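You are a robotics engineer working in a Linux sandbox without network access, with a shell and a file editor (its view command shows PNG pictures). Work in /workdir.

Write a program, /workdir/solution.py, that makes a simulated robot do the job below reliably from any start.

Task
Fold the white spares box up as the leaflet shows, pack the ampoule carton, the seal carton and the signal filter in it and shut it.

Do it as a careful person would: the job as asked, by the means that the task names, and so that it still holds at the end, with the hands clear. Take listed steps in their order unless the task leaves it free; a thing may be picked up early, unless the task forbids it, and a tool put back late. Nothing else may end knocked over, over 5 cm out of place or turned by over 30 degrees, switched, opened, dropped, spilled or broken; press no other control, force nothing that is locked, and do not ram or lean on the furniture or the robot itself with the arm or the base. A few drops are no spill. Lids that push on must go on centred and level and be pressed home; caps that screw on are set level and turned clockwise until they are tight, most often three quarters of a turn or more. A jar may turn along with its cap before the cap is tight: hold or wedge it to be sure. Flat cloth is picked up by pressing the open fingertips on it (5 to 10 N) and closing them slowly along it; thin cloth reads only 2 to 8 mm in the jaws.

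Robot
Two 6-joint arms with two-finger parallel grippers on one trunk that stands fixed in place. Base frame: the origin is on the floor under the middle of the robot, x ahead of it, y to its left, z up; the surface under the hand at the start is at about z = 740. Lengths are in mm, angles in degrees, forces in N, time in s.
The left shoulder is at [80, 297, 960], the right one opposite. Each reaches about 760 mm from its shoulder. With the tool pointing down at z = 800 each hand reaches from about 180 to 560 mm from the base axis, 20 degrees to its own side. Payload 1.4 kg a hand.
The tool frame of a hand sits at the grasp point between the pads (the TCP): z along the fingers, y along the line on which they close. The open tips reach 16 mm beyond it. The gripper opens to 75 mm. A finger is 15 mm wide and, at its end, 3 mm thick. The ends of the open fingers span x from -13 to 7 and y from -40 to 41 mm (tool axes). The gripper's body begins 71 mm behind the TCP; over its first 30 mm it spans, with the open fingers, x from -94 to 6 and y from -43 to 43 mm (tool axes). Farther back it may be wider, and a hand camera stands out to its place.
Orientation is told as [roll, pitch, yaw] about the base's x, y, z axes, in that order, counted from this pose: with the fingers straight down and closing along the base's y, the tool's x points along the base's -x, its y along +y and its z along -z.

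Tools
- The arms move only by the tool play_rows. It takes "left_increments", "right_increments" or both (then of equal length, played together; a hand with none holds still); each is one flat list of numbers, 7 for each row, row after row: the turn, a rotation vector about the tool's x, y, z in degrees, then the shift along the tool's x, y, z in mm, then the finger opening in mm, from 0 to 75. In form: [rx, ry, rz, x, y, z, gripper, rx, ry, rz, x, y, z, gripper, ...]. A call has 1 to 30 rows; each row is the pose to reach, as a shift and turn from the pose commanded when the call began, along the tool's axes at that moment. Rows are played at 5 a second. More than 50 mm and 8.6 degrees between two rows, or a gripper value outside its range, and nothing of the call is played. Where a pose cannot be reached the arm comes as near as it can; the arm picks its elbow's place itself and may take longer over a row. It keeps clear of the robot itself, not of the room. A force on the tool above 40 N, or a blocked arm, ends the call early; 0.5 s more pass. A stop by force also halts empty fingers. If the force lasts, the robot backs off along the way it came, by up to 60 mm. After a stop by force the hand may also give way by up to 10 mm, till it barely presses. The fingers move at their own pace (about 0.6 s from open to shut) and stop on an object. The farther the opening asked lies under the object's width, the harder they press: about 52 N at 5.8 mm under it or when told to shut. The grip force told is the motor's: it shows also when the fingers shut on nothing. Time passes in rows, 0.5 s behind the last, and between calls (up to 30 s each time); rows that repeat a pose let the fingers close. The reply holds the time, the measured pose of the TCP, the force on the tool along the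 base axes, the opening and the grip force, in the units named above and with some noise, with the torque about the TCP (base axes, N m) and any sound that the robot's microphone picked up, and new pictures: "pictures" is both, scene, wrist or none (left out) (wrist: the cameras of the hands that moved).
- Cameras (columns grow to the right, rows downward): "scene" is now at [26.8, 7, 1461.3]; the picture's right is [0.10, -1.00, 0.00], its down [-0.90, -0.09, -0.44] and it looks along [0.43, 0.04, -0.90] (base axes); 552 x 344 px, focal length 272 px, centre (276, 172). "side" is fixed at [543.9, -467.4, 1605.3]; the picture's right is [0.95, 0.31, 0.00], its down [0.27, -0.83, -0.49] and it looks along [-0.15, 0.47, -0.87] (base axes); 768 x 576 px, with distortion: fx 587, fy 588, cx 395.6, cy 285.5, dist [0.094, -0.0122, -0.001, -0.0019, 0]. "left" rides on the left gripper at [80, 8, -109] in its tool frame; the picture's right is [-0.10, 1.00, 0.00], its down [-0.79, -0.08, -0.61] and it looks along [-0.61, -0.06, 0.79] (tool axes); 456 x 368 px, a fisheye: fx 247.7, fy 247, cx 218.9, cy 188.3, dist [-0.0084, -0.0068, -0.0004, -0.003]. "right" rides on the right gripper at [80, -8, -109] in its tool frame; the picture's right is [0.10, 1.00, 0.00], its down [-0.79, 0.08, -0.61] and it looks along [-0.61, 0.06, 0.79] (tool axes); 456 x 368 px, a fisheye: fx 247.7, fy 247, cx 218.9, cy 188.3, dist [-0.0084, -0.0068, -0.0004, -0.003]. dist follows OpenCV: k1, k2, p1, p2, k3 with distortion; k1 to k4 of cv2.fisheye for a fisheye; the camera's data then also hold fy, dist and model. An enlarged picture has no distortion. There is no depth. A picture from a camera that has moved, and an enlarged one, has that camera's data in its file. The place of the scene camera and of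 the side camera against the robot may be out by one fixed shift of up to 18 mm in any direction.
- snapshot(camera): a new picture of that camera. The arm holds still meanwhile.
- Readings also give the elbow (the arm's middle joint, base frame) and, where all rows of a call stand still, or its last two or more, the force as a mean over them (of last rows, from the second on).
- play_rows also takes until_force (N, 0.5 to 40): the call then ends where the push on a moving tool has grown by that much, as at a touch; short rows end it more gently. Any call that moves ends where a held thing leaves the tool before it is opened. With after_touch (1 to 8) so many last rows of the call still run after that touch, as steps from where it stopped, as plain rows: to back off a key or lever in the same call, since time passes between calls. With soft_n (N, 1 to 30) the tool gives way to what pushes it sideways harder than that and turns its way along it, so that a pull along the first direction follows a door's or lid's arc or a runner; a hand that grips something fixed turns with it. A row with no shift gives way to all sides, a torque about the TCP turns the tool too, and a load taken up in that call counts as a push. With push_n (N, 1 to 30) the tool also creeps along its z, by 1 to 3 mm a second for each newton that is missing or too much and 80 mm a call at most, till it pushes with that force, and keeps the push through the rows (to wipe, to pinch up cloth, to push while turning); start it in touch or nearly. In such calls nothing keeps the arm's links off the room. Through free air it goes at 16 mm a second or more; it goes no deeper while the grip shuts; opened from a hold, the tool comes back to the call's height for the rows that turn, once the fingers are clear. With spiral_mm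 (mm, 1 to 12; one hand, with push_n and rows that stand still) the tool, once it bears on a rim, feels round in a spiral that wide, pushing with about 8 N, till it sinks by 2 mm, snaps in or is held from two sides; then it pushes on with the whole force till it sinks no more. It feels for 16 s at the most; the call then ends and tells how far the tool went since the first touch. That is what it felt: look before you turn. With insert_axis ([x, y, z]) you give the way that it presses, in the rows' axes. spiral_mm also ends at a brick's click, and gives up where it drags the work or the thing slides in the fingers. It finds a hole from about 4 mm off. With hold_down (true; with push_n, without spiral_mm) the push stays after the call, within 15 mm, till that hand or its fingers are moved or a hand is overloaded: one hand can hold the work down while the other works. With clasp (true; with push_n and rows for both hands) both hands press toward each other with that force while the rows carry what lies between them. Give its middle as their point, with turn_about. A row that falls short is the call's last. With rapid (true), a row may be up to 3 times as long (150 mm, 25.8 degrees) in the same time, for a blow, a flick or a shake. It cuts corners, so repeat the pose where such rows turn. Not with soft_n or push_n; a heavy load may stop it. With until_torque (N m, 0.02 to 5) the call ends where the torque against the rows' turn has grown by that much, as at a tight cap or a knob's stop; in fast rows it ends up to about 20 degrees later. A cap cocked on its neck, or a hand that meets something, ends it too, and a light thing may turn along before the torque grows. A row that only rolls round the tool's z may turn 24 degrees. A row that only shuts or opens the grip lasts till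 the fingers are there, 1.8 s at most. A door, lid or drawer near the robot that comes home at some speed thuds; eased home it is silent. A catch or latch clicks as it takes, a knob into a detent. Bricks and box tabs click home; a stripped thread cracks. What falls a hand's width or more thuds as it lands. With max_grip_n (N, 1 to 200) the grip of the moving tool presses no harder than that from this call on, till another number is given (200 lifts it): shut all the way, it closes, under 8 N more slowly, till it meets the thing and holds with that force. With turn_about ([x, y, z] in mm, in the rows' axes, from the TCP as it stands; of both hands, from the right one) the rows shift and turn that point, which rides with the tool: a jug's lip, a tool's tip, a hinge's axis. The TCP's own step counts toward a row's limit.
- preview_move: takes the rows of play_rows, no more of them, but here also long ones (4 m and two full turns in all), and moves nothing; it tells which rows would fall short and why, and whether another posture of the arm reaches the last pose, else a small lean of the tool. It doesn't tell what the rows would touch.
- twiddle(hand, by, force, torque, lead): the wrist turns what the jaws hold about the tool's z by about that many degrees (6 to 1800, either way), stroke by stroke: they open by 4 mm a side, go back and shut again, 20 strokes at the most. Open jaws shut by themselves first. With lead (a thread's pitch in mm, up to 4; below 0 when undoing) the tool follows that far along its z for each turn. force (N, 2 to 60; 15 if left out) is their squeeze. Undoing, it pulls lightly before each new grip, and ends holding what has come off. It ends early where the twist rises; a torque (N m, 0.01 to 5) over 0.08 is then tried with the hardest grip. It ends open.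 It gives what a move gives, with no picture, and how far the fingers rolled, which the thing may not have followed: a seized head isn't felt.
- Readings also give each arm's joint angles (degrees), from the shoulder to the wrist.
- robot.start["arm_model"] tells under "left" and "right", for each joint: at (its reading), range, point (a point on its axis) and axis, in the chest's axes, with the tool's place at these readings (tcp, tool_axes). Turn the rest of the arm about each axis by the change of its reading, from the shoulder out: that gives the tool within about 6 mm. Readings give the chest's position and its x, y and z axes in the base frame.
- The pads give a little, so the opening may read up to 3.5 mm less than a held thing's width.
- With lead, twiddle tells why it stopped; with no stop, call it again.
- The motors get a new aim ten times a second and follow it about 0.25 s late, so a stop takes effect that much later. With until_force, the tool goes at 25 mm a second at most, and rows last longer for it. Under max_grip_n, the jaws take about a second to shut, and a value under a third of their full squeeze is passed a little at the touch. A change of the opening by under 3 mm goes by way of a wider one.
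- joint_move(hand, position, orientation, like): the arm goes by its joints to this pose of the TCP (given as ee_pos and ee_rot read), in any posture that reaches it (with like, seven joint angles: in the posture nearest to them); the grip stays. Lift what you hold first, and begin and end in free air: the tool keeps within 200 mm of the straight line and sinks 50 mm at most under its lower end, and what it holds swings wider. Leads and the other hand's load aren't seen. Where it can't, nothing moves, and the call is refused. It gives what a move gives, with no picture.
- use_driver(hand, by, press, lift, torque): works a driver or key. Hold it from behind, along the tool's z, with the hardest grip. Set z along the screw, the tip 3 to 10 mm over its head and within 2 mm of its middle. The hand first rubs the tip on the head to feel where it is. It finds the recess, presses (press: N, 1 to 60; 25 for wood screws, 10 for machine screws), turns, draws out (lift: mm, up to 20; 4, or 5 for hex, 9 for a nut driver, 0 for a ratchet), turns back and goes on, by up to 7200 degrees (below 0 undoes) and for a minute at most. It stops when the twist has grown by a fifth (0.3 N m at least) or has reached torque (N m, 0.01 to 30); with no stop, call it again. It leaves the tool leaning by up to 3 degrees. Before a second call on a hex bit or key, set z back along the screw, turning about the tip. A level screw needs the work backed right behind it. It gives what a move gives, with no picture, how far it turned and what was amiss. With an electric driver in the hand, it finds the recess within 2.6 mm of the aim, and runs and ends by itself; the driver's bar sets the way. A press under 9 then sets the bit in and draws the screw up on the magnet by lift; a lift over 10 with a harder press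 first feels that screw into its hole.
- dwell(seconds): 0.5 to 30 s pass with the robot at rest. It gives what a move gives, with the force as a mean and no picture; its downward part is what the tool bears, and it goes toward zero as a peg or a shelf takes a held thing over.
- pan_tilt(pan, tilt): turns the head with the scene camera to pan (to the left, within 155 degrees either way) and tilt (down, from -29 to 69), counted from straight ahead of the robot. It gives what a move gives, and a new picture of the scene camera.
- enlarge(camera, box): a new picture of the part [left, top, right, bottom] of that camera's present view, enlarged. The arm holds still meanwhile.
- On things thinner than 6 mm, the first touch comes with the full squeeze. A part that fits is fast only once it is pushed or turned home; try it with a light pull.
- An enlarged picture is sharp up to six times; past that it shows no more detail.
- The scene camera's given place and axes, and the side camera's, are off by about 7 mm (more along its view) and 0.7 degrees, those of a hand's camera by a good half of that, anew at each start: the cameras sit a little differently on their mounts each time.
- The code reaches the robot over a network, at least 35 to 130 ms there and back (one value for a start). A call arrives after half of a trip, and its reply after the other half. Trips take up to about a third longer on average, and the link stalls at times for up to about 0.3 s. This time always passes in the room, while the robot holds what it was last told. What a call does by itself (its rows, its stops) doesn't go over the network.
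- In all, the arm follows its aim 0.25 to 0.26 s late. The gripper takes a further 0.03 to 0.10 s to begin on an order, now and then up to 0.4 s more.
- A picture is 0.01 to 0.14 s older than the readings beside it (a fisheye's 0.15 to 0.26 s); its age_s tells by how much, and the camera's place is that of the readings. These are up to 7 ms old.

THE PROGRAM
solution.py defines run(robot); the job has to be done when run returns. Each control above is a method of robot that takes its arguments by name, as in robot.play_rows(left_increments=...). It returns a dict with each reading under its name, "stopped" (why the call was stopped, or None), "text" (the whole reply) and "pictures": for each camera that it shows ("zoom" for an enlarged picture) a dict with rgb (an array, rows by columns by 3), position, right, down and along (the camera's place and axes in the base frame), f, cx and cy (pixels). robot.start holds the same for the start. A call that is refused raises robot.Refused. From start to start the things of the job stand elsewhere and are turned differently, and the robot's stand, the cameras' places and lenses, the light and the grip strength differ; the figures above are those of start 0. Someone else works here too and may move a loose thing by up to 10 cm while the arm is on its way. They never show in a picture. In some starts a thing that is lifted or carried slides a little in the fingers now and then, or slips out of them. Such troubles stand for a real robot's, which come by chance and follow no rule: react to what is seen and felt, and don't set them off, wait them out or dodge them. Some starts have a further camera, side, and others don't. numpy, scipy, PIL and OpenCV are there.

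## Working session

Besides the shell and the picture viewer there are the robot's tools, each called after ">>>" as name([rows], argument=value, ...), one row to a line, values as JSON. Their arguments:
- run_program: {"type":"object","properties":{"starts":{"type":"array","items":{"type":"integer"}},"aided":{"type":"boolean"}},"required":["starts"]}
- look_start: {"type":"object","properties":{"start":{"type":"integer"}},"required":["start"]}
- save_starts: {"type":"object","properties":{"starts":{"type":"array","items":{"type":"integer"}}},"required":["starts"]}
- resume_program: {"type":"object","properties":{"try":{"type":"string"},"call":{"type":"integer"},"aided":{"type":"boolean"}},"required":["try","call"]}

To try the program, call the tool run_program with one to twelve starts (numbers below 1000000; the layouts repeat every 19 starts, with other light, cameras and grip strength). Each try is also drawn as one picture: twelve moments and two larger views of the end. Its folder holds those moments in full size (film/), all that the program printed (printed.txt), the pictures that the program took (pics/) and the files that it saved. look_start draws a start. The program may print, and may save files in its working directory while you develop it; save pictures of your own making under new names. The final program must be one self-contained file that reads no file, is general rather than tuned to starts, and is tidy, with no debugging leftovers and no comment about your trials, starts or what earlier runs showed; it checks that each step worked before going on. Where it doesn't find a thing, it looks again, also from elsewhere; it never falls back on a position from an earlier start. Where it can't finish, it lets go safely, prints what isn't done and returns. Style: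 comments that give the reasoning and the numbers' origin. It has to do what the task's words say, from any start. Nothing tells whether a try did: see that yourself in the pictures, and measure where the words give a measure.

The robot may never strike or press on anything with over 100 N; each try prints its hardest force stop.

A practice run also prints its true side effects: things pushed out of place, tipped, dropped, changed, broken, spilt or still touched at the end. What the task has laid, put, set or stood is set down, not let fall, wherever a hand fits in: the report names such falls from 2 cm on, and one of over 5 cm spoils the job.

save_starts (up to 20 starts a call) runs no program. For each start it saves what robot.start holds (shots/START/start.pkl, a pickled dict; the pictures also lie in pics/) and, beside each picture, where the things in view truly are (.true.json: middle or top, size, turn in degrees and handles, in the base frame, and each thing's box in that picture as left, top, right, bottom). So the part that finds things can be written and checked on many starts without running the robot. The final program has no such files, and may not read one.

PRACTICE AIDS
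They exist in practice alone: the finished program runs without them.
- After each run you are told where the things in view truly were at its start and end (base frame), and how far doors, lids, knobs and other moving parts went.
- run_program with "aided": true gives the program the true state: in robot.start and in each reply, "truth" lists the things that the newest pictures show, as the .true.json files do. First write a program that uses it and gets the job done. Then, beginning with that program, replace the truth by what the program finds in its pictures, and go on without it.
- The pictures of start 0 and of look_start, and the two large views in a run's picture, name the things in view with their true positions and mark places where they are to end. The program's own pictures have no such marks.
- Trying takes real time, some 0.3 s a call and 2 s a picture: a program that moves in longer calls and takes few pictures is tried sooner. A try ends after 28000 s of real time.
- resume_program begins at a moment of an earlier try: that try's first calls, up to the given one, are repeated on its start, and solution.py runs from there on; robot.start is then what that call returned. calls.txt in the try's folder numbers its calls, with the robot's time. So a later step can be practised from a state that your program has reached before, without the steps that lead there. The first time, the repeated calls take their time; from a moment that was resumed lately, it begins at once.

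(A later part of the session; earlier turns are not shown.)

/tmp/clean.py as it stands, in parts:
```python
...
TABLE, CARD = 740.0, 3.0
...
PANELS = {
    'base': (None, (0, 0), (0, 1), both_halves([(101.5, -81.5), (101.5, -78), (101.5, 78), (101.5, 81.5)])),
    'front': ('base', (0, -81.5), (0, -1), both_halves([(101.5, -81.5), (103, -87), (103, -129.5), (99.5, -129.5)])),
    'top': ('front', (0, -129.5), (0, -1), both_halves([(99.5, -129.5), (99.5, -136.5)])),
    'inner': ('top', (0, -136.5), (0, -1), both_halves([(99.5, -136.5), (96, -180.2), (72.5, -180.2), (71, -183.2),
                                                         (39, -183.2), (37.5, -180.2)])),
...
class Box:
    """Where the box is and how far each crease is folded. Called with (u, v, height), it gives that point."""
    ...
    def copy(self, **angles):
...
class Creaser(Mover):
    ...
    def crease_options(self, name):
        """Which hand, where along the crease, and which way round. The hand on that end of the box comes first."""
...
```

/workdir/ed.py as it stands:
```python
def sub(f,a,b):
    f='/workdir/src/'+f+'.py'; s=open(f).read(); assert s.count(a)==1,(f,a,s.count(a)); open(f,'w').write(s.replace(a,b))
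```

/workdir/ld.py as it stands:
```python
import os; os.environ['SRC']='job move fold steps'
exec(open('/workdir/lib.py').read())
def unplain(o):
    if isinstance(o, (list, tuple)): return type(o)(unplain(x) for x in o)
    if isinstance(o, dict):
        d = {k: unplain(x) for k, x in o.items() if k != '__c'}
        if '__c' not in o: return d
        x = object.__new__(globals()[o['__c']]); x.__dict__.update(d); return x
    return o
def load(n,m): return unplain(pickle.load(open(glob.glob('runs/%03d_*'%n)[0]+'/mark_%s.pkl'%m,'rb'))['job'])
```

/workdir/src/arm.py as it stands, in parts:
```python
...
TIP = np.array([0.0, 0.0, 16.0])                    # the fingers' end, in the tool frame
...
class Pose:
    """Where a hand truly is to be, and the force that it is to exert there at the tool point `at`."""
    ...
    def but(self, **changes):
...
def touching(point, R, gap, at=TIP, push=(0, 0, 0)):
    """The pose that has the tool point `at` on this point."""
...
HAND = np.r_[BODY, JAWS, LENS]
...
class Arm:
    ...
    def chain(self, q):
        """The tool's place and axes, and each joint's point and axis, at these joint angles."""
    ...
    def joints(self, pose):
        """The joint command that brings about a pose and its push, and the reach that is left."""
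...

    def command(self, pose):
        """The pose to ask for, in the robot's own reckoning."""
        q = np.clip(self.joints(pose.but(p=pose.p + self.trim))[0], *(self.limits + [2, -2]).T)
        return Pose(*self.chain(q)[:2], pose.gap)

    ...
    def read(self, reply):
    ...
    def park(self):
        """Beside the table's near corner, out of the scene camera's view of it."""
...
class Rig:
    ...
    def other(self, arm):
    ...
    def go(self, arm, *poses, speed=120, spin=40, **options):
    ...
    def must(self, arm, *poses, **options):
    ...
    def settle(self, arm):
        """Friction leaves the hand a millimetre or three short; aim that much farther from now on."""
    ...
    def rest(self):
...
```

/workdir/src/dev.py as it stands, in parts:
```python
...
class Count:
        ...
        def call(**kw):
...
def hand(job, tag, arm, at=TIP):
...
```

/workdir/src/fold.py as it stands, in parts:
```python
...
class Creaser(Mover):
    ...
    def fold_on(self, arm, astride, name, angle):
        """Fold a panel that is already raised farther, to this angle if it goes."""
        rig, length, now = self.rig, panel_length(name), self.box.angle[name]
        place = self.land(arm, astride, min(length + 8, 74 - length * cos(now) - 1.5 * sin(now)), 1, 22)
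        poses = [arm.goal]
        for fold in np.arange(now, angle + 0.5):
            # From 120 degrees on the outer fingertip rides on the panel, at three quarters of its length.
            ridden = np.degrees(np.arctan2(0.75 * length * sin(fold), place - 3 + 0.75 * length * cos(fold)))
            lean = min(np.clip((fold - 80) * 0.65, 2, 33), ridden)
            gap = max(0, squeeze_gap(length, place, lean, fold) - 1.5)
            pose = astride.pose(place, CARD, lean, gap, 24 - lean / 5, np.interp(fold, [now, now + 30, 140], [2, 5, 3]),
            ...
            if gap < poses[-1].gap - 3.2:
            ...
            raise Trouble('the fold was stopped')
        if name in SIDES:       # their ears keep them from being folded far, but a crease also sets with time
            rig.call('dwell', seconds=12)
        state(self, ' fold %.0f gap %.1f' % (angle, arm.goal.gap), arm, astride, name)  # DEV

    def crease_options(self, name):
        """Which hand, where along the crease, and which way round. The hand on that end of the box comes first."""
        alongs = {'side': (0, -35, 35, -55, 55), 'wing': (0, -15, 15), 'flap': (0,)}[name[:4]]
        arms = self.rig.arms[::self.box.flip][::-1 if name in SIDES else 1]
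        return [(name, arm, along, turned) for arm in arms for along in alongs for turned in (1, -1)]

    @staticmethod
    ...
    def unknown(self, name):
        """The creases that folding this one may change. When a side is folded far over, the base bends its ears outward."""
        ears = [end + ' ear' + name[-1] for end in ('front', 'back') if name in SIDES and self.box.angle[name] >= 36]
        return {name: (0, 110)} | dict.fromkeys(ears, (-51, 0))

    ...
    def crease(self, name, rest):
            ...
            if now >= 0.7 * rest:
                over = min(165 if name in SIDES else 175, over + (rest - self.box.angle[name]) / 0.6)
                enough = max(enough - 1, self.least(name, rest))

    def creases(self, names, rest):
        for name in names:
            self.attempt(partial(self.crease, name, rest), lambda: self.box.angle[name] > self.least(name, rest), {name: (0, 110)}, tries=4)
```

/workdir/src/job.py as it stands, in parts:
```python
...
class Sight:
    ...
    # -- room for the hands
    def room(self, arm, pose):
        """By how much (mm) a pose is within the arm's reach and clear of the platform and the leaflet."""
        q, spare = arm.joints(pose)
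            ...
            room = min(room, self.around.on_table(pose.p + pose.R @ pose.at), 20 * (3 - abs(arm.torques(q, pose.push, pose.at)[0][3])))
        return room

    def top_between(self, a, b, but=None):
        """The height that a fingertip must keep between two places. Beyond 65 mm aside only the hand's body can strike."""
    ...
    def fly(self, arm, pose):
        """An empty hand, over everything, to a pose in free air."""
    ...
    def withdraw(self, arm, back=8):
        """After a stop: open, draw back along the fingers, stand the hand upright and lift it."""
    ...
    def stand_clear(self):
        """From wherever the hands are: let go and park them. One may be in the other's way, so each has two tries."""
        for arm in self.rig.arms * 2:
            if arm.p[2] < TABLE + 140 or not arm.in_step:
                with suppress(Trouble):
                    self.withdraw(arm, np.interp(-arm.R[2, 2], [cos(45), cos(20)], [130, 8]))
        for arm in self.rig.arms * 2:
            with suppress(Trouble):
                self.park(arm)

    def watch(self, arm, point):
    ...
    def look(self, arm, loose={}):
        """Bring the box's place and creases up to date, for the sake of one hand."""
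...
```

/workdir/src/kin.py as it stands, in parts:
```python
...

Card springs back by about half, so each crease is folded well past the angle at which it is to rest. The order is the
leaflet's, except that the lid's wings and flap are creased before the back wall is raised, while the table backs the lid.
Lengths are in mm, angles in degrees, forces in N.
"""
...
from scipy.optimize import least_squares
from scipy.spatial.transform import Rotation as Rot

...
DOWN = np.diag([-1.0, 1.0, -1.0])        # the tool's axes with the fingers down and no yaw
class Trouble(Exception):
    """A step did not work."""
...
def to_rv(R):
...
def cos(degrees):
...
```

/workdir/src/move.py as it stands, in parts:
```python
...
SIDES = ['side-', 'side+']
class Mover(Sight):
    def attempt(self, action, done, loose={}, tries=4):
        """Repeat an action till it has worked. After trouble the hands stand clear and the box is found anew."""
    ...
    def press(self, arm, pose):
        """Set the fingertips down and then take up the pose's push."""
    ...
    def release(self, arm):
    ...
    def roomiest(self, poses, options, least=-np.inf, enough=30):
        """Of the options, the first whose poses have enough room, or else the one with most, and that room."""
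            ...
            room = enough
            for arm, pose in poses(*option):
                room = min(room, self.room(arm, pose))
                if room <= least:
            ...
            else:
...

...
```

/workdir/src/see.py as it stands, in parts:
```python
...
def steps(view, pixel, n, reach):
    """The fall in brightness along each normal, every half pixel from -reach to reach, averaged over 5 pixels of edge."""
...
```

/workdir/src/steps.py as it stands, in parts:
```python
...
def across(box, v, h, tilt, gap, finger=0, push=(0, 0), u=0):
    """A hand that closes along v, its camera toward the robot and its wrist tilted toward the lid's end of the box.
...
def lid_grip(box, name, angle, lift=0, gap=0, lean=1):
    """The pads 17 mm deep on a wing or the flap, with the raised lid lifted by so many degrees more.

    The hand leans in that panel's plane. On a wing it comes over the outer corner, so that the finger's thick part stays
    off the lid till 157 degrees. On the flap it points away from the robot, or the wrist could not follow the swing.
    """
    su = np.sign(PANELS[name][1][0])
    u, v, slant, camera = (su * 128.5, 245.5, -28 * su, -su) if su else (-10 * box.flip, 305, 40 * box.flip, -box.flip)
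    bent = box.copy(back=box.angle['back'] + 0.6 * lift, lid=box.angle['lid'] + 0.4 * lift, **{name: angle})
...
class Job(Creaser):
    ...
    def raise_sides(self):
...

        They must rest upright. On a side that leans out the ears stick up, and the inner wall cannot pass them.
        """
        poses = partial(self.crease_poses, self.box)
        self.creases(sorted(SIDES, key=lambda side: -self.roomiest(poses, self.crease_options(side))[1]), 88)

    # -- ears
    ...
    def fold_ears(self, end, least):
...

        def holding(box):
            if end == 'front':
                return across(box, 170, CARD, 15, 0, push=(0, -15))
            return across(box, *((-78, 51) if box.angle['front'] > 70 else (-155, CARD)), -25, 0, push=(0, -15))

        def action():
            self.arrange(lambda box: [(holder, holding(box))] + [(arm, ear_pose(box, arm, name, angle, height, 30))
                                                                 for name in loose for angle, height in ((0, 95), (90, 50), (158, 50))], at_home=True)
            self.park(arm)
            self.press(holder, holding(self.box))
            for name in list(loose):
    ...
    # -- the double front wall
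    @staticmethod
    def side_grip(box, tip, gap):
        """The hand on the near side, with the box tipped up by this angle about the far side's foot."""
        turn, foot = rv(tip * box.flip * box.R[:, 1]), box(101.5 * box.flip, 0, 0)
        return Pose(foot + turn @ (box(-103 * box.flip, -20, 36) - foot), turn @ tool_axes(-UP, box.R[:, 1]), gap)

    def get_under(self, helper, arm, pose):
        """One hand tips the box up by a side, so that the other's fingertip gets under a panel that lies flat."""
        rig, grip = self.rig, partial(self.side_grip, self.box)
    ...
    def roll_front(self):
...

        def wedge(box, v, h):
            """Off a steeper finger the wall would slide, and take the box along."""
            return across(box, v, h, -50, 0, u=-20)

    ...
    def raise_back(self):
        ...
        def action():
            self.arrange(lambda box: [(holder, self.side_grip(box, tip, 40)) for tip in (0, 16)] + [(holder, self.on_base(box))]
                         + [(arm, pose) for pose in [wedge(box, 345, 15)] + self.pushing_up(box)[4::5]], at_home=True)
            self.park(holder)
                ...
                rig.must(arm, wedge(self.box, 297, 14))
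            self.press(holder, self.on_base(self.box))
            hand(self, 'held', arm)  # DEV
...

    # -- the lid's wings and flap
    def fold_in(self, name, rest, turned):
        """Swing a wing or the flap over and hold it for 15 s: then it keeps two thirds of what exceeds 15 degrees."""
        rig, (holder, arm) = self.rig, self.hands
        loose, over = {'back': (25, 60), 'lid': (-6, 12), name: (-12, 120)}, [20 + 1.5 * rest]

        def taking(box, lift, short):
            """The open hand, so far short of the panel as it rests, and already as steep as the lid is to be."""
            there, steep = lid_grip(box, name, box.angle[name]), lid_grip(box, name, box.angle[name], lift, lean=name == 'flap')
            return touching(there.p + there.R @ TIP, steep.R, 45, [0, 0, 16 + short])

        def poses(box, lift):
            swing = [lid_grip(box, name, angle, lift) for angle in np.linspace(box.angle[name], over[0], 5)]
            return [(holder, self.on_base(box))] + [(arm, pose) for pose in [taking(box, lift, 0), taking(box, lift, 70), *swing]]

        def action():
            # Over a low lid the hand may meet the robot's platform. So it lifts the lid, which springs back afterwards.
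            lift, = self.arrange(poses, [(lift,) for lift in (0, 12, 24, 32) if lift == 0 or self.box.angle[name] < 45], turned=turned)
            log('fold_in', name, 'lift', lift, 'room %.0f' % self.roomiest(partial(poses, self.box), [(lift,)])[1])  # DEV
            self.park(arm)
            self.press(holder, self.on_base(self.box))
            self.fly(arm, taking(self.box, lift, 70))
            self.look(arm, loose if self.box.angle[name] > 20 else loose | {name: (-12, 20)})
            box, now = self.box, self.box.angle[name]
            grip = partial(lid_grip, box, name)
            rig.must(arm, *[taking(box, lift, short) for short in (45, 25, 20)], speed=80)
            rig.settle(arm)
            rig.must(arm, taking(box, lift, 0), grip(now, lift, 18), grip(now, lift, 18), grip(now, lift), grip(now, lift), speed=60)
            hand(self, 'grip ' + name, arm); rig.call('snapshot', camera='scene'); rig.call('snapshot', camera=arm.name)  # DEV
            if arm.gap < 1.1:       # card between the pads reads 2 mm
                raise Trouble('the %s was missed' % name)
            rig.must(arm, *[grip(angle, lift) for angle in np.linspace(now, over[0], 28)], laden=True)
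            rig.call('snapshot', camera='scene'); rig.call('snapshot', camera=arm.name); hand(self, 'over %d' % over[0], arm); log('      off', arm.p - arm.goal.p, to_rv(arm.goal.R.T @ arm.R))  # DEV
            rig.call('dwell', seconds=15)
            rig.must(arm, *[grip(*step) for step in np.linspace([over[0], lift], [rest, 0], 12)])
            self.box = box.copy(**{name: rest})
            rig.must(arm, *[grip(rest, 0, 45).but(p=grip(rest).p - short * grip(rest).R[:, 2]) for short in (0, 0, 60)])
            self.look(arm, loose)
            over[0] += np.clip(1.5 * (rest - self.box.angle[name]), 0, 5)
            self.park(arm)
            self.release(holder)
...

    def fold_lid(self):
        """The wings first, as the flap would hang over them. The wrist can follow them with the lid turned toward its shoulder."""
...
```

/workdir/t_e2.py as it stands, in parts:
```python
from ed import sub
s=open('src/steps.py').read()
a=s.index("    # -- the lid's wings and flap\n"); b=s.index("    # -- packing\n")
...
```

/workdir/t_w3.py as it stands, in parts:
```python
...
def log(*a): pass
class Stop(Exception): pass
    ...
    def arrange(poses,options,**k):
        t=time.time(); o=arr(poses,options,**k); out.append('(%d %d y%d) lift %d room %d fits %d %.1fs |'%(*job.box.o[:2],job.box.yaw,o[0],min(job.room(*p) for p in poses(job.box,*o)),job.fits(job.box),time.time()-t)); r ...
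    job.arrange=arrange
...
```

```bash
cd /workdir; rm -rf old/src_070; cp -r src old/src_070; W=190 ./lv 70/73 . 60 | grep -v "^move_box\| item "; tail -32 runs/070_start73/log.txt | sed -E -e 's/ (s[-+]|fe[-+]|be[-+]|top|iw)=[-0-9]+//g' | cut -c1-170
```

```text
arrange [0] fine False fits 25 target [ 365. -130.] 14.499999999999998 score 8
 look1 206/236 177/305 228/253 [380.1 -84.5 -0.4] y7.0 fw=90 bw=40 lid=2 TRUE fw=90 bw=42 fl=1 | 399 -76 741 y7 t0
 look2 227/247 167/312 266/279 [ 363.9 -130.2 -0.4] y14.2 fw=91 bw=40 lid=2 TRUE fw=90 bw=42 fl=1 | 383 -121 741 y15 t0
fold_in wing+ lift 0 room 14
 look3 65/117 121/151 377/395 [ 365.1 -131.2 0.3] y14.5 fw=91 bw=39 lid=3 w+=2 TRUE fw=90 bw=42 w+=1 fl=1 | 383 -121 741 y15 t0
grip wing+ l t856 [128.7 203. 107.5] F [ 2.2 -0.9 0.3] g 1.9 57.7 fw=90 bw=40 w+=1 fl=1 | 383 -121 741 y15 t0
over 158 l t862 [ 66.1 195.8 116.6] F [ 2.3 -1.5 1.7] g 2.3 58.4 fw=90 bw=38 lid=4 w+=156 fl=-9 | 383 -121 741 y15 t0
 off [-1.6 -1.4 -1.7] [ 0. -0.5 -1.7]
 look4 216/286 120/159 371/388 [ 365.7 -131.2 -0.2] y14.5 fw=90 bw=40 w+=93 TRUE fw=90 bw=40 w+=93 fl=-1 | 383 -121 741 y15 t0
fold_in wing- lift 24 room 14
 look5 143/199 125/161 331/347 [ 364.2 -131.2 -0.4] y14.7 fw=91 bw=40 w+=93 TRUE fw=90 bw=40 fl=-1 | 383 -121 741 y15 t0
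grip wing- l t912 [-126.8 158.8 144. ] F [ 1.6 -0.5 0.5] g 2.0 57.5 fw=90 bw=57 fl=-1 | 383 -121 741 y15 t0
 > play_rows left hand out of reach, approached as far as the arm can: row 16 (row 16: the arm would meet the other arm; short by 6.0 mm and 7.0 degrees)
TROUBLE the left hand was stopped on its way fw=90 bw=61 lid=3 w-=79 fl=-1 | 383 -121 741 y15 t0
 > play_rows left hand out of reach, approached as far as the arm can: row 3 (row 3: the arm would meet the other arm; short by 20.0 mm and 5.0 degrees)
 resync left [ 0.4 0.2 -0.4]
 > play_rows left hand out of reach, approached as far as the arm can: row 2 (row 2: the arm would meet the other arm; short by 13.0 mm and 0.0 degrees)
 > play_rows right hand out of reach, approached as far as the arm can: row 1 (row 1: the arm would meet the other arm; short by 25.0 mm and 4.0 degrees)
 > play_rows the right forearm leant on something, up to 5 N
 > play_rows right hand out of reach, approached as far as the arm can: row 1 (row 1: the arm would meet the other arm; short by 4.0 mm and 1.0 degrees)
 resync right [0. 0. 0.]
 > play_rows right hand out of reach, approached as far as the arm can: row 1 (row 1: the arm would meet the other arm; short by 15.0 mm and 2.0 degrees)
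 > play_rows left hand out of reach, approached as far as the arm can: row 2 (row 2: the arm would meet the other arm; short by 4.0 mm and 0.0 degrees)
 resync left [-0.5 0.1 -0.1]
 > play_rows the left forearm leant on something, up to 21 N
 > play_rows right hand out of reach, approached as far as the arm can: row 5 (row 5: the arm would meet the other arm; short by 6.0 mm and 10.0 degrees)
 > play_rows the left forearm leant on something, up to 17 N
 > play_rows the right forearm leant on something, up to 7 N
 resync right [2.2 1.4 0.9]
 > joint_move the right forearm leant on something, up to 7 N
 > play_rows right hand out of reach, approached as far as the arm can: row 3 (row 3: the arm would meet the other arm; short by 13.0 mm and 0.0 degrees)
 > play_rows the right forearm leant on something, up to 4 N
 resync right [0.6 0.1 0.1]
 > play_rows right hand out of reach, approached as far as the arm can: row 2 (row 2: the arm would meet the other arm; short by 9.0 mm and 0.0 degrees)
 resync right [ 0.8 0.3 -0.1]
 look6 479/525 [ 374.9 -186. -0.2] y14.1 fw=91 bw=35 lid=1 w-=37 w+=93 TRUE fw=90 | 393 -177 741 y14 t0
fold_in wing- lift 24 room 19
 look7 154/214 122/163 276/292 [ 373.6 -186.2 -0.4] y14.2 fw=91 bw=37 w-=38 w+=93 TRUE fw=90 bw=37 lid=-1 w-=38 fl=-1 | 393 -177 741 y14 t0
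grip wing- l t965 [-123.5 149. 149.1] F [ 0. -2. 0.2] g 2.1 58.0 fw=90 bw=54 lid=4 w-=38 fl=-1 | 393 -176 741 y14 t0
 > play_rows left hand out of reach, approached as far as the arm can: row 13 (row 13: the arm would meet the other arm; short by 4.0 mm and 5.0 degrees)
TROUBLE the left hand was stopped on its way fw=90 bw=56 lid=3 w-=85 fl=-1 | 393 -176 741 y14 t0
 > play_rows left hand out of reach, approached as far as the arm can: row 3 (row 3: the arm would meet the other arm; short by 18.0 mm and 3.0 degrees)
 resync left [-1.3 0.5 -1.7]
 > play_rows the left forearm leant on something, up to 13 N
 > play_rows right hand out of reach, approached as far as the arm can: row 1 (row 1: the arm would meet the other arm; short by 19.0 mm and 3.0 degrees)
 > play_rows the right forearm leant on something, up to 14 N
 > play_rows right hand out of reach, approached as far as the arm can: row 1 (row 1: the arm would meet the other arm; short by 4.0 mm and 1.0 degrees)
 > play_rows the right forearm leant on something, up to 10 N
 resync right [0. 0. 0.]
 > play_rows right hand out of reach, approached as far as the arm can: row 1 (row 1: the arm would meet the other arm; short by 15.0 mm and 1.0 degrees)
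 > play_rows the right forearm leant on something, up to 10 N
 > play_rows right hand out of reach, approached as far as the arm can: row 1 (row 1: the arm would meet the other arm; short by 4.0 mm and 1.0 degrees)
 > play_rows the right forearm leant on something, up to 16 N
 > play_rows right hand out of reach, approached as far as the arm can: row 1 (row 1: the arm would meet the other arm; short by 6.0 mm and 1.0 degrees)
 > play_rows the right forearm leant on something, up to 13 N
 resync right [0. 0. 0.]
 > play_rows right hand out of reach, approached as far as the arm can: row 1 (row 1: the arm would meet the other arm; short by 18.0 mm and 2.0 degrees)
 > play_rows the right forearm leant on something, up to 13 N
 > play_rows the right forearm leant on something, up to 13 N
  item seal carton [ 469.6 -310.3] 178.0 t1229 ('TRUE', [485.0, -303.0, 750.0], 180.0, 0)
grip seal carton r t1234 [ 104.4 -237.5    1.1] F [0.7 0.1 0.8] g 40.8 28.1 fw=90 bw=38 w+=93 fl=59 | 384 -62 741 y0 t0
down seal carton r t1245 [22.8 35.5  5. ] F [-0.3 -0.2  0.3] g 40.8 27.9 fw=90 bw=38 w-=93 w+=93 | 384 -62 741 y0 t0
  item seal carton [393.1 -36.5] 0.0 t1248 ('TRUE', [407.0, -30.0, 753.0], -179.0, 0)
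  item signal filter [ 366.8 -502.4] 89.0 t1255 ('TRUE', [388.0, -495.0, 750.0], -89.0, 0)
  item signal filter [ 370.5 -506.9] 88.0 t1260 ('TRUE', [388.0, -495.0, 750.0], -89.0, 0)
grip signal filter r t1265 [   1.4 -431.7    2.8] F [-0.5 -0.   0.3] g 29.3 26.9 fw=90 w-=93 fl=59 | 384 -62 741 y0 t0
down signal filter r t1276 [-56.6   4.9   6.1] F [ 0.5  0.6 -0.6] g 29.3 27.2 fw=90 bw=38 w-=93 w+=93 fl=59 | 384 -62 741 y0 t0
  item signal filter [308.5 -65.9] 89.0 t1280 ('TRUE', [328.0, -61.0, 753.0], 89.0, 0)
  item ampoule carton [ 386.8 -100.9] 2.0 t1286 ('TRUE', [404.0, -91.0, 753.0], 1.0, 0)
  item seal carton [390.2 -39.8] 2.0 t1286 ('TRUE', [407.0, -30.0, 753.0], -179.0, 0)
  item signal filter [310.2 -71.1] 88.0 t1286 ('TRUE', [328.0, -61.0, 753.0], 89.0, 0)
MARK shut 721 1286.2
  look15 74/185 19/89 581/695 [367.8 -67.    1. ] y-0.4 fw=91 bw=35 lid=3 fl=70 w-=92 w+=93   TRUE fw=90 bw=38 w-=93 | 384 -62 741 y0 t0
clamped l t1319 [-5.1 25.  30.3] F [-4.1  3.3  2.2] g 74.9 0.1 fw=90 bw=91 lid=64 w-=93 w+=93 fl=59 | 383 -55 741 y0 t0
  look16 129/170 37/91 247/318 [365.7 -62.7   1.5] y-0.4 fw=91 bw=94 lid=60 fl=66 w-=93 w+=94   TRUE fw=90 bw=91 lid=64 w-=93 w+=93 fl=59 | 383 -55 741 y0 t0
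swing r t1327 [  2.1 -87.4 105.5] F [ 4.  -1.7 -1.6] g 74.4 0.0 fw=90 bw=91 lid=68 w-=93 w+=93 fl=59 | 383 -55 741 y0 t0
swing r t1328 [ -2.1 -78.6  91.3] F [ 1.9 -2.4 -1.4] g 74.4 0.2 fw=90 bw=91 lid=67 w-=93 w+=93 fl=63 | 383 -55 741 y0 t0
swing r t1329 [ -3.2 -68.3  86.7] F [ 0.  -2.5  1. ] g 74.4 0.1 fw=90 bw=88 lid=70 w-=93 w+=93 fl=84 | 382 -54 741 y0 t0
swing r t1330 [ -1.5 -61.8  85.5] F [  3.3 -19.7  -2.1] g 74.6 1.7 fw=90 bw=91 lid=66 w-=93 w+=93 fl=109 | 383 -55 741 y0 t0
tuck 82 low 16 clamp 73 lead 0.0 r t1331 [ -1.8 -60.1  80.5] F [  2.9 -17.5  -0.7] g 69.4 0.0 fw=90 bw=91 lid=68 w-=93 w+=93 fl=114 | 383 -53 741 y0 t0
tuck 76 low 16 clamp 70 lead 0.0 r t1333 [ -2.5 -60.1  74.2] F [ -0.5 -15.5   1.1] g 63.0 0.2 fw=90 bw=91 lid=70 w-=93 w+=93 fl=119 | 383 -53 741 y0 t0
tuck 70 low 16 clamp 69 lead 0.0 r t1334 [ -3.3 -60.2  67.6] F [ -1.4 -14.6   0.5] g 57.0 0.0 fw=90 bw=91 lid=72 w-=93 w+=93 fl=121 | 383 -53 742 y0 t0
tuck 64 low 16 clamp 67 lead 0.0 r t1335 [ -3.1 -60.5  61.9] F [ -0.7 -15.1   0.8] g 51.6 0.1 fw=90 bw=91 lid=73 w-=93 w+=93 fl=123 | 383 -53 742 y0 t1
tuck 58 low 16 clamp 64 lead 0.0 r t1337 [ -2.5 -60.3  56.3] F [  1.2 -14.2   0.4] g 46.5 0.0 fw=90 bw=91 lid=76 w-=93 w+=93 fl=126 | 383 -53 743 y0 t1
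tuck 52 low 16 clamp 60 lead 0.0 r t1338 [ -3.  -60.6  49.2] F [ -0.3 -14.8  -0.1] g 40.4 0.1 fw=90 bw=91 lid=79 w-=93 w+=93 fl=126 | 383 -52 742 y0 t0
  look17 105/163 64/190 231/289 [365.9 -57.7   0.8] y-0.6 fw=87 bw=94 lid=94 fl=102 w-=93 w+=94   TRUE fw=90 bw=87 lid=87 w-=93 fl=91 | 384 -52 741 y0 t0
off r t1346 [ -0.7 -67.2 106.6] F [-0.2 -0.4 -0.6] g 0.3 44.8 fw=90 bw=87 lid=87 w-=93 fl=91 | 383 -52 741 y0 t0
pressed r t1349 [ -1.4 -65.7  47.5] F [-0.6 -0.2  1.2] g 0.3 44.0 fw=90 bw=88 lid=94 w-=92 fl=86 | 383 -52 741 y0 t0
  look18 136/176 104/196 352/397 [370.4 -55.1   0.3] y-0.5 fw=86 bw=93 lid=90 fl=57 w-=93 w+=94   TRUE fw=90 bw=88 lid=94 w-=92 fl=86 | 383 -52 741 y0 t0
MARK end 770 1381.3
END t1410 fw=90 fl=86 | 383 -52 741 y0 t0
```

```bash
cd /workdir && W=170 ./lv 70/73 'look7' 80 | grep -v "^move_box\| item \|play_rows\|resync" | head -24; cat > t_w4.py <<'EOF'
exec(open('/workdir/ld.py').read())
job=unplain(pickle.load(open('runs/069_start73/mark_fold_lid.pkl','rb'))['job'])
holder,arm=job.hands
def skeleton(arm,pose):
    q=arm.joints(pose)[0]; p,R,pts,_=arm.chain(q)
    line=np.r_[pts[2:5],[p+R@[-44,0,-71]]]
    return np.vstack([np.linspace(a,b,8) for a,b in zip(line,line[1:])]), p+HAND@R.T
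from scipy.spatial.distance import cdist
def dist(a,b):
    A,B=skeleton(arm,a),skeleton(holder,b); d=cdist(A[0],B[0]); i,j=np.unravel_index(d.argmin(),d.shape)
    return '%3.0f(%d,%d)/%3.0f'%(d.min(),i//8,j//8,min(cdist(A[1],np.r_[B[0],B[1]]).min(),cdist(A[0],B[1]).min()))
box=Box(364,-131,14.7,job.box.angle).copy(back=40,lid=0)
holds={'base10,-25':across(box,10,CARD,-25,0,push=(0,-20)),'wall,-25':across(box,-78,51,-25,0,push=(0,-15)),'wall,-45':across(box,-78,51,-45,0,push=(0,-15))}
for k,h in holds.items():
    print(k,'room %.0f'%job.room(holder,h))
    for name,lift,f in (('wing-',24,0),('wing-',24,1),('wing+',0,0),('flap',0,0)):
        print('  ',name,lift,f,' '.join(dist(lid_grip(box,name,a,lift*(1-f*np.clip((a-20)/50,0,1))),h) for a in (0,40,60,80,100,120,158) if name!='flap' or a<130))
print([round(job.room(arm,lid_grip(box,'wing-',a,24*(1-np.clip((a-20)/50,0,1))))) for a in range(0,160,10)])
print([round(job.room(arm,lid_grip(box,'wing-',a,24*(1-np.clip(a/45,0,1))))) for a in range(0,160,10)])
print([round(job.room(arm,lid_grip(box,'wing-',a,0))) for a in range(0,160,10)])
EOF
python3 t_w4.py
```

```text
 look7 154/214 122/163 276/292 [ 373.6 -186.2 -0.4] y14.2 fw=91 bw=37 w-=38 w+=93 TRUE fw=90 bw=37 lid=-1 w-=38 fl=-1 | 393 -177 741 y14 t0
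grip wing- l t965 [-123.5 149. 149.1] F [ 0. -2. 0.2] g 2.1 58.0 fw=90 bw=54 lid=4 w-=38 fl=-1 | 393 -176 741 y14 t0
TROUBLE the left hand was stopped on its way fw=90 bw=56 lid=3 w-=85 fl=-1 | 393 -176 741 y14 t0
 look8 470/525 [ 373.8 -195.8 -0.2] y13.6 fw=91 bw=37 lid=2 w-=40 w+=93 TRUE fw=90 | 392 -187 741 y14 t0
fold_in wing- lift 12 room 20
 look9 140/184 123/163 301/323 [ 373.1 -195. -0.4] y13.8 fw=91 bw=39 w-=41 w+=93 TRUE fw=90 bw=40 lid=-1 w-=41 fl=-1 | 392 -187 741 y14 t0
grip wing- l t1010 [-120.3 170. 140.3] F [-1.6 0.4 0.8] g 1.8 57.6 fw=90 bw=48 lid=2 w-=42 fl=-1 | 392 -187 741 y14 t0
over 158 l t1016 [-67.3 177.4 134.2] F [-1.7 3.8 1.2] g 1.8 57.5 fw=90 bw=48 lid=1 w-=155 fl=-11 | 392 -186 741 y14 t0
 off [ 1. -0.5 0.1] [-0.3 0. 3.2]
 look10 149/245 123/161 214/221 [ 373.5 -196.2 -0.4] y13.7 fw=91 bw=37 lid=1 w-=92 w+=93 TRUE fw=90 bw=39 w-=93 fl=-1 | 392 -187 741 y14 t0
arrange [0] fine False fits 26 target [365. -70.] 0.0 score 15
 look11 206/244 152/292 344/352 [ 372.2 -193.7 -0.1] y13.6 fw=90 bw=37 lid=1 w-=92 w+=93 TRUE fw=90 bw=39 w-=93 fl=-1 | 391 -186 741 y14 t0
 look12 228/265 195/275 289/303 [365.5 -70.4 -0.3] y-0.1 fw=90 bw=37 lid=1 w-=92 w+=93 TRUE fw=90 bw=38 w-=93 fl=-1 | 384 -62 741 y0 t0
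fold_in flap lift 0 room 30
 look13 85/164 117/158 468/488 [366.5 -73.4 0.1] y-0.1 fw=91 bw=36 lid=3 w-=92 w+=93 TRUE fw=90 bw=38 w-=93 fl=-1 | 384 -62 741 y0 t0
grip flap l t1091 [ -9.6 257.6 140.1] F [-1.2 0.2 0.4] g 1.9 58.1 fw=90 bw=38 w-=93 | 384 -62 741 y0 t0
over 107 l t1098 [ -8.1 222.9 138.3] F [-0. 2.2 1.3] g 1.9 57.6 fw=90 bw=36 lid=2 w-=93 w+=93 fl=105 | 384 -62 741 y0 t0
 off [1.9 0.7 1.4] [ 0.8 -0.2 -0.7]
 look14 233/367 114/159 376/402 [366.3 -72.6 -0.2] y-0.2 fw=91 bw=37 lid=2 fl=60 w-=92 w+=94 TRUE fw=90 bw=38 w-=93 w+=93 fl=59 | 384 -62 741 y0 t0
MARK pack 634 1128.1
grip ampoule carton r t1146 [ -55.2 -374.3 1.7] F [-2.6 2.1 0.9] g 46.7 28.1 fw=90 w-=93 fl=59 | 384 -62 741 y0 t0
down ampoule carton r t1157 [ 22.6 -25.5 6.9] F [ 0.9 -0.6 0.1] g 46.7 27.9 fw=90 bw=38 w+=93 | 384 -62 741 y0 t0
draw_near seal carton right 30 room 15
draw_near seal carton right 25 room 15
base10,-25 room 28
   wing- 24 0 317(2,0)/204 211(1,0)/151 160(1,0)/120 132(1,0)/114 131(1,0)/107 155(1,0)/110 223(2,0)/102
   wing- 24 1 317(2,0)/204 255(1,0)/175 261(1,0)/180 266(1,0)/172 262(2,0)/169 270(2,0)/177 306(2,0)/165
   wing+ 0 0 348(2,1)/214 304(2,1)/168 282(2,1)/159 265(2,0)/164 260(2,0)/162 265(2,0)/167 305(2,0)/171
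   flap 0 0 408(2,0)/266 320(1,0)/209 249(1,0)/187 189(1,0)/155 131(0,0)/106 106(0,0)/ 66
wall,-25 room 33
   wing- 24 0 356(1,0)/259 248(1,0)/196 203(1,0)/167 181(1,0)/162 188(1,0)/160 214(1,0)/160 299(2,0)/162
   wing- 24 1 356(1,0)/259 295(1,0)/225 306(1,0)/231 316(1,0)/229 323(1,0)/228 343(2,0)/231 366(2,2)/225
   wing+ 0 0 416(2,2)/267 376(2,2)/225 358(2,2)/218 346(2,2)/221 342(2,2)/222 344(2,2)/226 369(2,2)/231
   flap 0 0 481(2,2)/325 374(1,0)/269 304(1,0)/246 251(1,0)/214 190(0,0)/152 173(0,0)/105
wall,-45 room 25
   wing- 24 0 382(2,0)/293 279(1,0)/232 234(1,0)/196 209(1,0)/198 216(1,0)/185 249(1,0)/199 338(2,0)/199
   wing- 24 1 382(2,0)/293 326(1,0)/264 337(1,0)/265 344(1,0)/263 350(2,0)/260 373(2,0)/263 399(2,2)/254
   wing+ 0 0 443(2,2)/296 406(2,2)/257 391(2,2)/250 380(2,2)/249 375(2,2)/254 378(2,2)/258 401(2,2)/263
   flap 0 0 513(2,2)/356 402(1,0)/299 331(1,0)/274 274(1,0)/249 214(0,0)/195 191(0,0)/140
[21, 29, 39, 43, 49, 47, 46, 45, 54, 61, 68, 73, 76, 79, 79, 78]
[21, 20, 23, 28, 23, 27, 36, 45, 54, 61, 68, 73, 76, 79, 79, 78]
[-33, -17, -1, 8, 17, 27, 36, 45, 54, 61, 68, 73, 76, 79, 79, 78]
```

```bash
cd /workdir && cat > t_w5.py <<'EOF'
exec(open('/workdir/t_w4.py').read().split("box=Box(364")[0])
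def d(a,b):
    A,B=skeleton(arm,a),skeleton(holder,b); return cdist(A[0],B[0]).min()
h0=lambda box:across(box,10,CARD,-25,0,push=(0,-20))
b=Box(364,-131,14.7,job.box.angle).copy(back=40,lid=0); print('failed at',d(lid_grip(b,'wing-',79,24),h0(b)))
b=Box(373.6,-186,14.2,job.box.angle).copy(back=37,lid=0); print('failed at',d(lid_grip(b,'wing-',85,24),h0(b)))
b=Box(373.6,-195,14,job.box.angle).copy(back=39,lid=0); print('passed',min(d(lid_grip(b,'wing-',a,12),h0(b)) for a in range(40,160,10)))
b=Box(366,-73,0,job.box.angle).copy(back=36,lid=3); print('passed',d(lid_grip(b,'flap',107),h0(b)))
for tag,h in {'v10':h0,'v-22':lambda box:across(box,-22,CARD,-25,0,push=(0,-20)),'v-22 u50':lambda box:across(box,-22,CARD,-25,0,push=(0,-20),u=50),'v-22 u-50':lambda box:across(box,-22,CARD,-25,0,push=(0,-20),u=-50),
              'wall-25':lambda box:across(box,-78,51,-25,0,push=(0,-15))}.items():
    out=[]
    for x,y,yaw in ((365,-70,0),(365,-70,-10),(365,-70,10),(330,-70,0),(400,-100,0),(365,-130,0),(365,-10,0),(365,-70,20)):
        b=Box(x,y,yaw,job.box.angle).copy(back=43,lid=0)
        out.append('%3.0f/%3.0f(r%3.0f)'%(d(lid_grip(b,'flap',107),h(b)),d(lid_grip(b,'flap',117),h(b)),job.room(arm,lid_grip(b,'flap',107))))
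    print('%10s'%tag,*out)
EOF
python3 t_w5.py
```

```text
failed at 132.56249209775416
failed at 125.017555583425
passed 177.81303753349638
passed 167.9642143310186
       v10 155/133(r 38) 161/149(r 58) 129/108(r -1) 159/131(r 27) 146/128(r 58) 141/116(r 14) 161/154(r 38) 102/ 92(r-43)
      v-22 179/156(r 38) 185/172(r 58) 151/131(r -1) 181/153(r 27) 170/151(r 58) 163/139(r 14) 185/177(r 38) 123/113(r-43)
  v-22 u50 194/169(r 38) 204/196(r 58) 157/135(r -1) 194/169(r 27) 179/158(r 58) 170/147(r 14) 202/196(r 38) 122/106(r-43)
 v-22 u-50 161/143(r 38) 167/148(r 58) 145/119(r -1) 165/136(r 27) 157/141(r 58) 155/125(r 14) 167/153(r 38) 123/109(r-43)
   wall-25 230/205(r 38) 231/224(r 58) 195/182(r -1) 224/201(r 27) 222/198(r 58) 207/188(r 14) 234/225(r 38) 167/163(r-43)
```

```bash
cd /workdir && cat > t_e4.py <<'EOF'
from ed import sub
s=open('src/steps.py').read()
a=s.index("    # -- the lid's wings and flap\n"); b=s.index("    def fold_lid(self):")
new='''    # -- the lid's wings and flap
    def fold_in(self, name, rest, turned):
        """Swing a wing or the flap over and hold it for 15 s: then it keeps two thirds of what exceeds 15 degrees.

        The hand lags by 3 degrees and goes 2 more to be sure. `turned` is the box's turn that suits the wrist best.
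        """
        rig, (holder, arm) = self.rig, self.hands
        loose, over = {'back': (25, 60), 'lid': (-6, 12), name: (-12, 120)}, 20 + 1.5 * rest

        def holding(box):
            return across(box, -22, CARD, -25, 0, push=(0, -20), u=40)      # as far from the other wrist as the walls let it

        def taking(box, lift, short):
            """The open hand, so far short of the panel as it rests, and already as steep as the lid is to be."""
            there, steep = lid_grip(box, name, box.angle[name]), lid_grip(box, name, box.angle[name], lift, lean=name == 'flap')
            return touching(there.p + there.R @ TIP, steep.R, 45, [0, 0, 16 + short])

        def poses(box, lift):
            yield from [(holder, holding(box)), (arm, taking(box, lift, 0)), (arm, taking(box, lift, 70))]
            for angle in np.linspace(over, box.angle[name], 6):
                yield arm, lid_grip(box, name, angle, lift), holding(box)

        def action():
            nonlocal over
            lift, = self.arrange(poses, [(0,), (12,), (24,), (32,)], turned=turned)
            log('fold_in', name, 'lift', lift, 'room %.0f' % self.roomiest(partial(poses, self.box), [(lift,)])[1])  # DEV
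            self.park(arm)
            self.press(holder, holding(self.box))
            self.fly(arm, taking(self.box, lift, 70))
            self.look(arm, loose if self.box.angle[name] > 20 else loose | {name: (-12, 20)})
            box, now = self.box, self.box.angle[name]
            grip = partial(lid_grip, box, name, lift=lift)
            rig.must(arm, *[taking(box, lift, short) for short in (45, 25, 20)], speed=80)
            rig.settle(arm)
            rig.must(arm, taking(box, lift, 0), *[grip(now, gap=gap) for gap in (18, 18, 0, 0)], speed=60)
            hand(self, 'grip ' + name, arm)  # DEV
            if arm.gap < 1.1:       # card between the pads reads 2 mm
                raise Trouble('the %s was missed' % name)
            angles = np.linspace(now, over, 28)
            if rig.go(arm, *map(grip, angles), laden=True):
                hand(self, 'over %d' % over, arm)  # DEV
                rig.call('dwell', seconds=15)
            # Also after a stop the hand goes back the way it came, as the other arm is near.
            reached = min(angles, key=lambda angle: np.linalg.norm(to_rv(grip(angle).R.T @ arm.R)))
            sprung = np.clip((reached - 20) / 1.5, now, rest)
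            rig.must(arm, *map(grip, np.linspace(reached, sprung, 12)))
            opened = grip(sprung, gap=45)
            rig.must(arm, opened, opened, opened.but(p=opened.p - 60 * opened.R[:, 2]))
            self.box = box.copy(**{name: sprung})
            self.look(arm, loose)
            over += np.clip(1.5 * (sprung - self.box.angle[name]), 0, 5)
            self.park(arm)
            self.release(holder)

        self.attempt(action, lambda: self.box.angle[name] > rest - 4, loose, tries=5)

'''
s=s[:a]+new+s[b:]
open('src/steps.py','w').write(s)
sub('steps','''    """The pads 17 mm deep on a wing or the flap, with the raised lid lifted by so many degrees more.

    The hand leans in that panel's plane. On a wing it comes over the outer corner, so that the finger's thick part stays
    off the lid till 157 degrees. On the flap it points away from the robot, or the wrist could not follow the swing.
    """
    su = np.sign(PANELS[name][1][0])
''','''    """The pads 17 mm deep on a wing or the flap of the raised lid, with that panel at this angle.

    The hand leans in the panel's plane. On a wing it comes over the outer corner, so that the finger's thick part stays
    off the lid till 157 degrees. On the flap it points away from the robot, or the wrist could not follow the swing.
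    While the near wing is flat the hand would meet the robot's platform, unless it lifts the lid by some degrees.
    """
    su, lift = np.sign(PANELS[name][1][0]), lift * np.interp(angle, [0, 45], [1, 0])
''')
sub('steps','''    @staticmethod
    def on_base(box):
        """The hand at the front wall's end holds the box down."""
        return across(box, 10, CARD, -25, 0, push=(0, -20))

''','')
sub('steps','''        def wedge(box, v, h):
            return across(box, v, h, 58, 0, u=-40)
''','''        def holding(box):
            return across(box, 10, CARD, -25, 0, push=(0, -20))

        def wedge(box, v, h):
            """As flat as lets the gripper's body pass over an item that lies there."""
            return across(box, v, h, 58, 0, u=-40)
''')
sub('steps',"[(holder, self.on_base(box))]\n","[(holder, holding(box))]\n")
sub('steps',"self.press(holder, self.on_base(self.box))","self.press(holder, holding(self.box))")
# arm-to-arm room
sub('job','''    def room(self, arm, pose):
        """By how much (mm) a pose is within the arm's reach and clear of the platform and the leaflet."""''','''    def room(self, arm, pose, beside=None):
        """By how much (mm) a pose is within the arm's reach and clear of the platform, the leaflet and the other hand's pose."""''')
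sub('job','''        return room

    def top_between''','''        if beside is not None:      # the robot's guard stops the arms with their axes about 140 mm apart
            room = min(room, cdist(arm.forearm(pose), self.rig.other(arm).forearm(beside)).min() - 155)
        return room

    def top_between''')
sub('kin',"from scipy.spatial.transform","from scipy.spatial.distance import cdist\nfrom scipy.spatial.transform")
sub('arm','''    def command(self, pose):''','''    def forearm(self, pose):
        """Points on the arm's axis, from the elbow to the gripper, with the hand in this pose."""
        points = self.chain(self.joints(pose)[0])[2]
        return np.linspace(points[2:5], points[3:6], 8).reshape(-1, 3)

    def command(self, pose):''')
sub('move','''            for arm, pose in poses(*option):
                room = min(room, self.room(arm, pose))''','''            for stance in poses(*option):
                room = min(room, self.room(*stance))''')
sub('job','''        for arm in self.rig.arms * 2:
            if arm.p[2] < TABLE + 140 or not arm.in_step:
                with suppress(Trouble):
                    self.withdraw(arm, np.interp(-arm.R[2, 2], [cos(45), cos(20)], [130, 8]))
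        for arm in self.rig.arms * 2:
            with suppress(Trouble):
                self.park(arm)
''','''        for arm in sorted(self.rig.arms, key=lambda arm: -arm.p[2]) * 2:
            with suppress(Trouble):
                if arm.p[2] < TABLE + 175 and np.linalg.norm(arm.p - arm.park().p) > 30 or not arm.in_step:
                    self.withdraw(arm, np.interp(-arm.R[2, 2], [cos(45), cos(20)], [130, 8]))
                self.park(arm)
''')
sub('job','''let go and park them. One may be in the other's way, so each has two tries."""''','''let go and park them, the upper first. One may be in the other's way, so each has two tries."""''')
# the pinch is now for the sides alone
sub('fold','''        if name in SIDES:       # their ears keep them from being folded far, but a crease also sets with time
            rig.call('dwell', seconds=12)
''','''        rig.call('dwell', seconds=12)       # its ears keep a side from being folded far, but a crease also sets with time
''')
sub('fold','''        """Which hand, where along the crease, and which way round. The hand on that end of the box comes first."""
        alongs = {'side': (0, -35, 35, -55, 55), 'wing': (0, -15, 15), 'flap': (0,)}[name[:4]]
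        arms = self.rig.arms[::self.box.flip][::-1 if name in SIDES else 1]
        return [(name, arm, along, turned) for arm in arms for along in alongs for turned in (1, -1)]
''','''        """Which hand, where along the crease, and which way round. The hand on the base's end of the blank comes first."""
        return list(product([name], self.rig.arms[::-self.box.flip], (0, -35, 35, -55, 55), (1, -1)))
''')
sub('fold',"for end in ('front', 'back') if name in SIDES and self.box.angle[name] >= 36]","for end in ('front', 'back') if self.box.angle[name] >= 36]")
sub('fold','''    @staticmethod
    def least(name, rest):
        """What will do in the end. A side's ears may keep it from being folded far enough, but it is drawn upright with them later."""
        return rest - (7 if name in SIDES else 3)

    def crease(self, name, rest):
        """Fold a flat panel over so far that it springs back to rest at this angle: it keeps 0.6 of what exceeds 15 degrees."""
''','''    def crease(self, name, rest, least):
        """Fold a side over so far that it springs back to rest at this angle: it keeps 0.6 of what exceeds 15 degrees."""
''')
sub('fold','''                over = min(165 if name in SIDES else 175, over + (rest - self.box.angle[name]) / 0.6)
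                enough = max(enough - 1, self.least(name, rest))

    def creases(self, names, rest):
        for name in names:
            self.attempt(partial(self.crease, name, rest), lambda: self.box.angle[name] > self.least(name, rest), {name: (0, 110)}, tries=4)
''','''                over = min(165, over + (rest - self.box.angle[name]) / 0.6)
                enough = max(enough - 1, least)
''')
sub('steps','''        They must rest upright. On a side that leans out the ears stick up, and the inner wall cannot pass them.
        """
        poses = partial(self.crease_poses, self.box)
        self.creases(sorted(SIDES, key=lambda side: -self.roomiest(poses, self.crease_options(side))[1]), 88)
''','''        They must rest upright: on a side that leans out the ears stick up, and the inner wall cannot pass them.
        81 degrees will do in the end, as folding the ears draws a side up by some more.
        """
        poses = partial(self.crease_poses, self.box)
        for side in sorted(SIDES, key=lambda side: -self.roomiest(poses, self.crease_options(side))[1]):
            self.attempt(partial(self.crease, side, 88, 81), lambda: self.box.angle[side] > 81, {side: (0, 110)})
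''')
sub('kin','''Card springs back by about half, so each crease is folded well past the angle at which it is to rest. The order is the
leaflet's, except that the lid's wings and flap are creased before the back wall is raised, while the table backs the lid.
''','''The steps come in the leaflet's order, and the things go in before its last one. Card springs back by about half, so
each crease is folded well past the angle at which it is to rest.
''')
EOF
python3 t_e4.py && sed -i 's/min(job.room(\*p) for p in poses(job.box,\*o))/min(job.room(*p) for p in poses(job.box,*o))/' t_w3.py && python3 t_w3.py && python3 - <<'EOF'
exec(open('/workdir/ld.py').read())
job=unplain(pickle.load(open('runs/069_start73/mark_fold_lid.pkl','rb'))['job'])
holder,arm=job.hands
b=Box(364,-131,14.7,job.box.angle).copy(back=54.4,lid=9.6)
print(cdist(arm.forearm(lid_grip(b,'wing-',79)),holder.forearm(across(b,10,CARD,-25,0,push=(0,-20)))).min())
pose=Pose(np.array([300,100,800.]),DOWN,0); print(arm.chain(arm.joints(pose)[0])[2])
EOF
```

```text
38 59 * (335 -70 y22) lift 0 room 17 fits 16 0.2s | (335 -70 y22) lift 32 room 7 fits 16 0.1s | * (365 -70 y0) lift 0 room 23 fits 19 0.1s |
38 60 * (365 -70 y22) lift 12 room 17 fits 28 0.1s | (365 -70 y22) lift 32 room 12 fits 28 0.1s | * (365 -70 y0) lift 0 room 32 fits 31 0.1s |
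38 61 * (385 -85 y14) lift 0 room 15 fits 23 0.2s | (385 -85 y14) lift 32 room 14 fits 23 0.1s | * (365 -70 y0) lift 32 room 22 fits 49 0.1s |
38 62 * (365 -70 y22) lift 0 room 34 fits 16 0.1s | (365 -70 y22) lift 32 room 8 fits 16 0.1s | * (365 -70 y0) lift 0 room 31 fits 72 0.1s |
38 64 * (365 -70 y22) lift 0 room 34 fits 29 0.1s | (365 -70 y22) lift 32 room 18 fits 29 0.1s | * (365 -70 y0) lift 32 room 35 fits 64 0.1s |
38 65 * (385 -70 y22) lift 0 room 28 fits 20 0.1s | (385 -70 y22) lift 32 room 17 fits 20 0.1s | * (365 -70 y0) lift 24 room 36 fits 67 0.1s |
38 69 * (385 -70 y22) lift 0 room 38 fits 17 0.1s | (385 -70 y22) lift 32 room 14 fits 17 0.1s | * (365 -70 y0) lift 32 room 35 fits 64 0.1s |
38 72 * (365 -70 y22) lift 0 room 33 fits 26 0.1s | (365 -70 y22) lift 32 room 13 fits 26 0.1s | * (365 -70 y0) lift 32 room 25 fits 82 0.1s |
38 73 * (365 -115 y14) lift 0 room 13 fits 16 1.3s | (365 -115 y14) lift 32 room 15 fits 16 0.1s | * (365 -70 y0) lift 0 room 33 fits 44 0.1s |
38 75 * (385 -70 y22) lift 0 room 33 fits 22 0.1s | (385 -70 y22) lift 32 room 11 fits 22 0.1s | * (365 -70 y0) lift 24 room 31 fits 66 0.1s |
38 78 * (345 -70 y22) lift 0 room 16 fits 19 0.2s | (345 -70 y22) lift 32 room 9 fits 19 0.0s | * (365 -70 y0) lift 24 room 31 fits 27 0.1s |
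44 59 * (335 -70 y22) lift 0 room 17 fits 16 0.2s | (335 -70 y22) lift 24 room 17 fits 16 0.0s | * (365 -70 y0) lift 0 room 23 fits 19 0.1s |
44 60 * (365 -70 y22) lift 12 room 19 fits 28 0.1s | (365 -70 y22) lift 32 room 33 fits 28 0.0s | * (365 -70 y0) lift 0 room 15 fits 31 0.1s |
44 61 * (405 -70 y22) lift 0 room 25 fits 22 0.2s | (405 -70 y22) lift 24 room 25 fits 22 0.0s | * (365 -70 y0) lift 12 room 19 fits 49 0.1s |
44 62 * (365 -70 y22) lift 0 room 34 fits 16 0.1s | (365 -70 y22) lift 32 room 28 fits 16 0.0s | * (365 -70 y0) lift 0 room 26 fits 72 0.1s |
44 64 * (365 -70 y22) lift 0 room 38 fits 29 0.1s | (365 -70 y22) lift 32 room 36 fits 29 0.0s | * (365 -70 y0) lift 0 room 20 fits 64 0.1s |
44 65 * (385 -70 y22) lift 0 room 28 fits 20 0.1s | (385 -70 y22) lift 32 room 28 fits 20 0.0s | * (365 -55 y0) lift 0 room 17 fits 68 0.1s |
44 69 * (385 -70 y22) lift 0 room 38 fits 17 0.1s | (385 -70 y22) lift 32 room 34 fits 17 0.0s | * (365 -55 y0) lift 0 room 15 fits 63 0.1s |
44 72 * (365 -70 y22) lift 0 room 36 fits 26 0.1s | (365 -70 y22) lift 32 room 33 fits 26 0.1s | * (365 -70 y0) lift 12 room 23 fits 82 0.1s |
44 73 * (365 -115 y14) lift 0 room 9 fits 16 3.3s | (365 -115 y14) lift 24 room 19 fits 16 0.0s | * (365 -70 y0) lift 0 room 32 fits 44 0.1s |
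44 75 * (385 -70 y22) lift 0 room 33 fits 22 0.1s | (385 -70 y22) lift 32 room 31 fits 22 0.0s | * (375 -70 y0) lift 0 room 15 fits 76 0.1s |
44 78 * (345 -70 y22) lift 0 room 16 fits 19 0.2s | (345 -70 y22) lift 24 room 16 fits 19 0.0s | * (365 -70 y0) lift 0 room 25 fits 27 0.1s |
132.5624920977543
[[  59.9   299.9   919.1 ]
 [  76.63  288.92  960.  ]
 [ 182.86  219.07 1191.37]
 [ 352.92  107.51 1042.16]
 [ 387.86   84.56  969.48]
 [ 356.25  106.33  932.92]]
```

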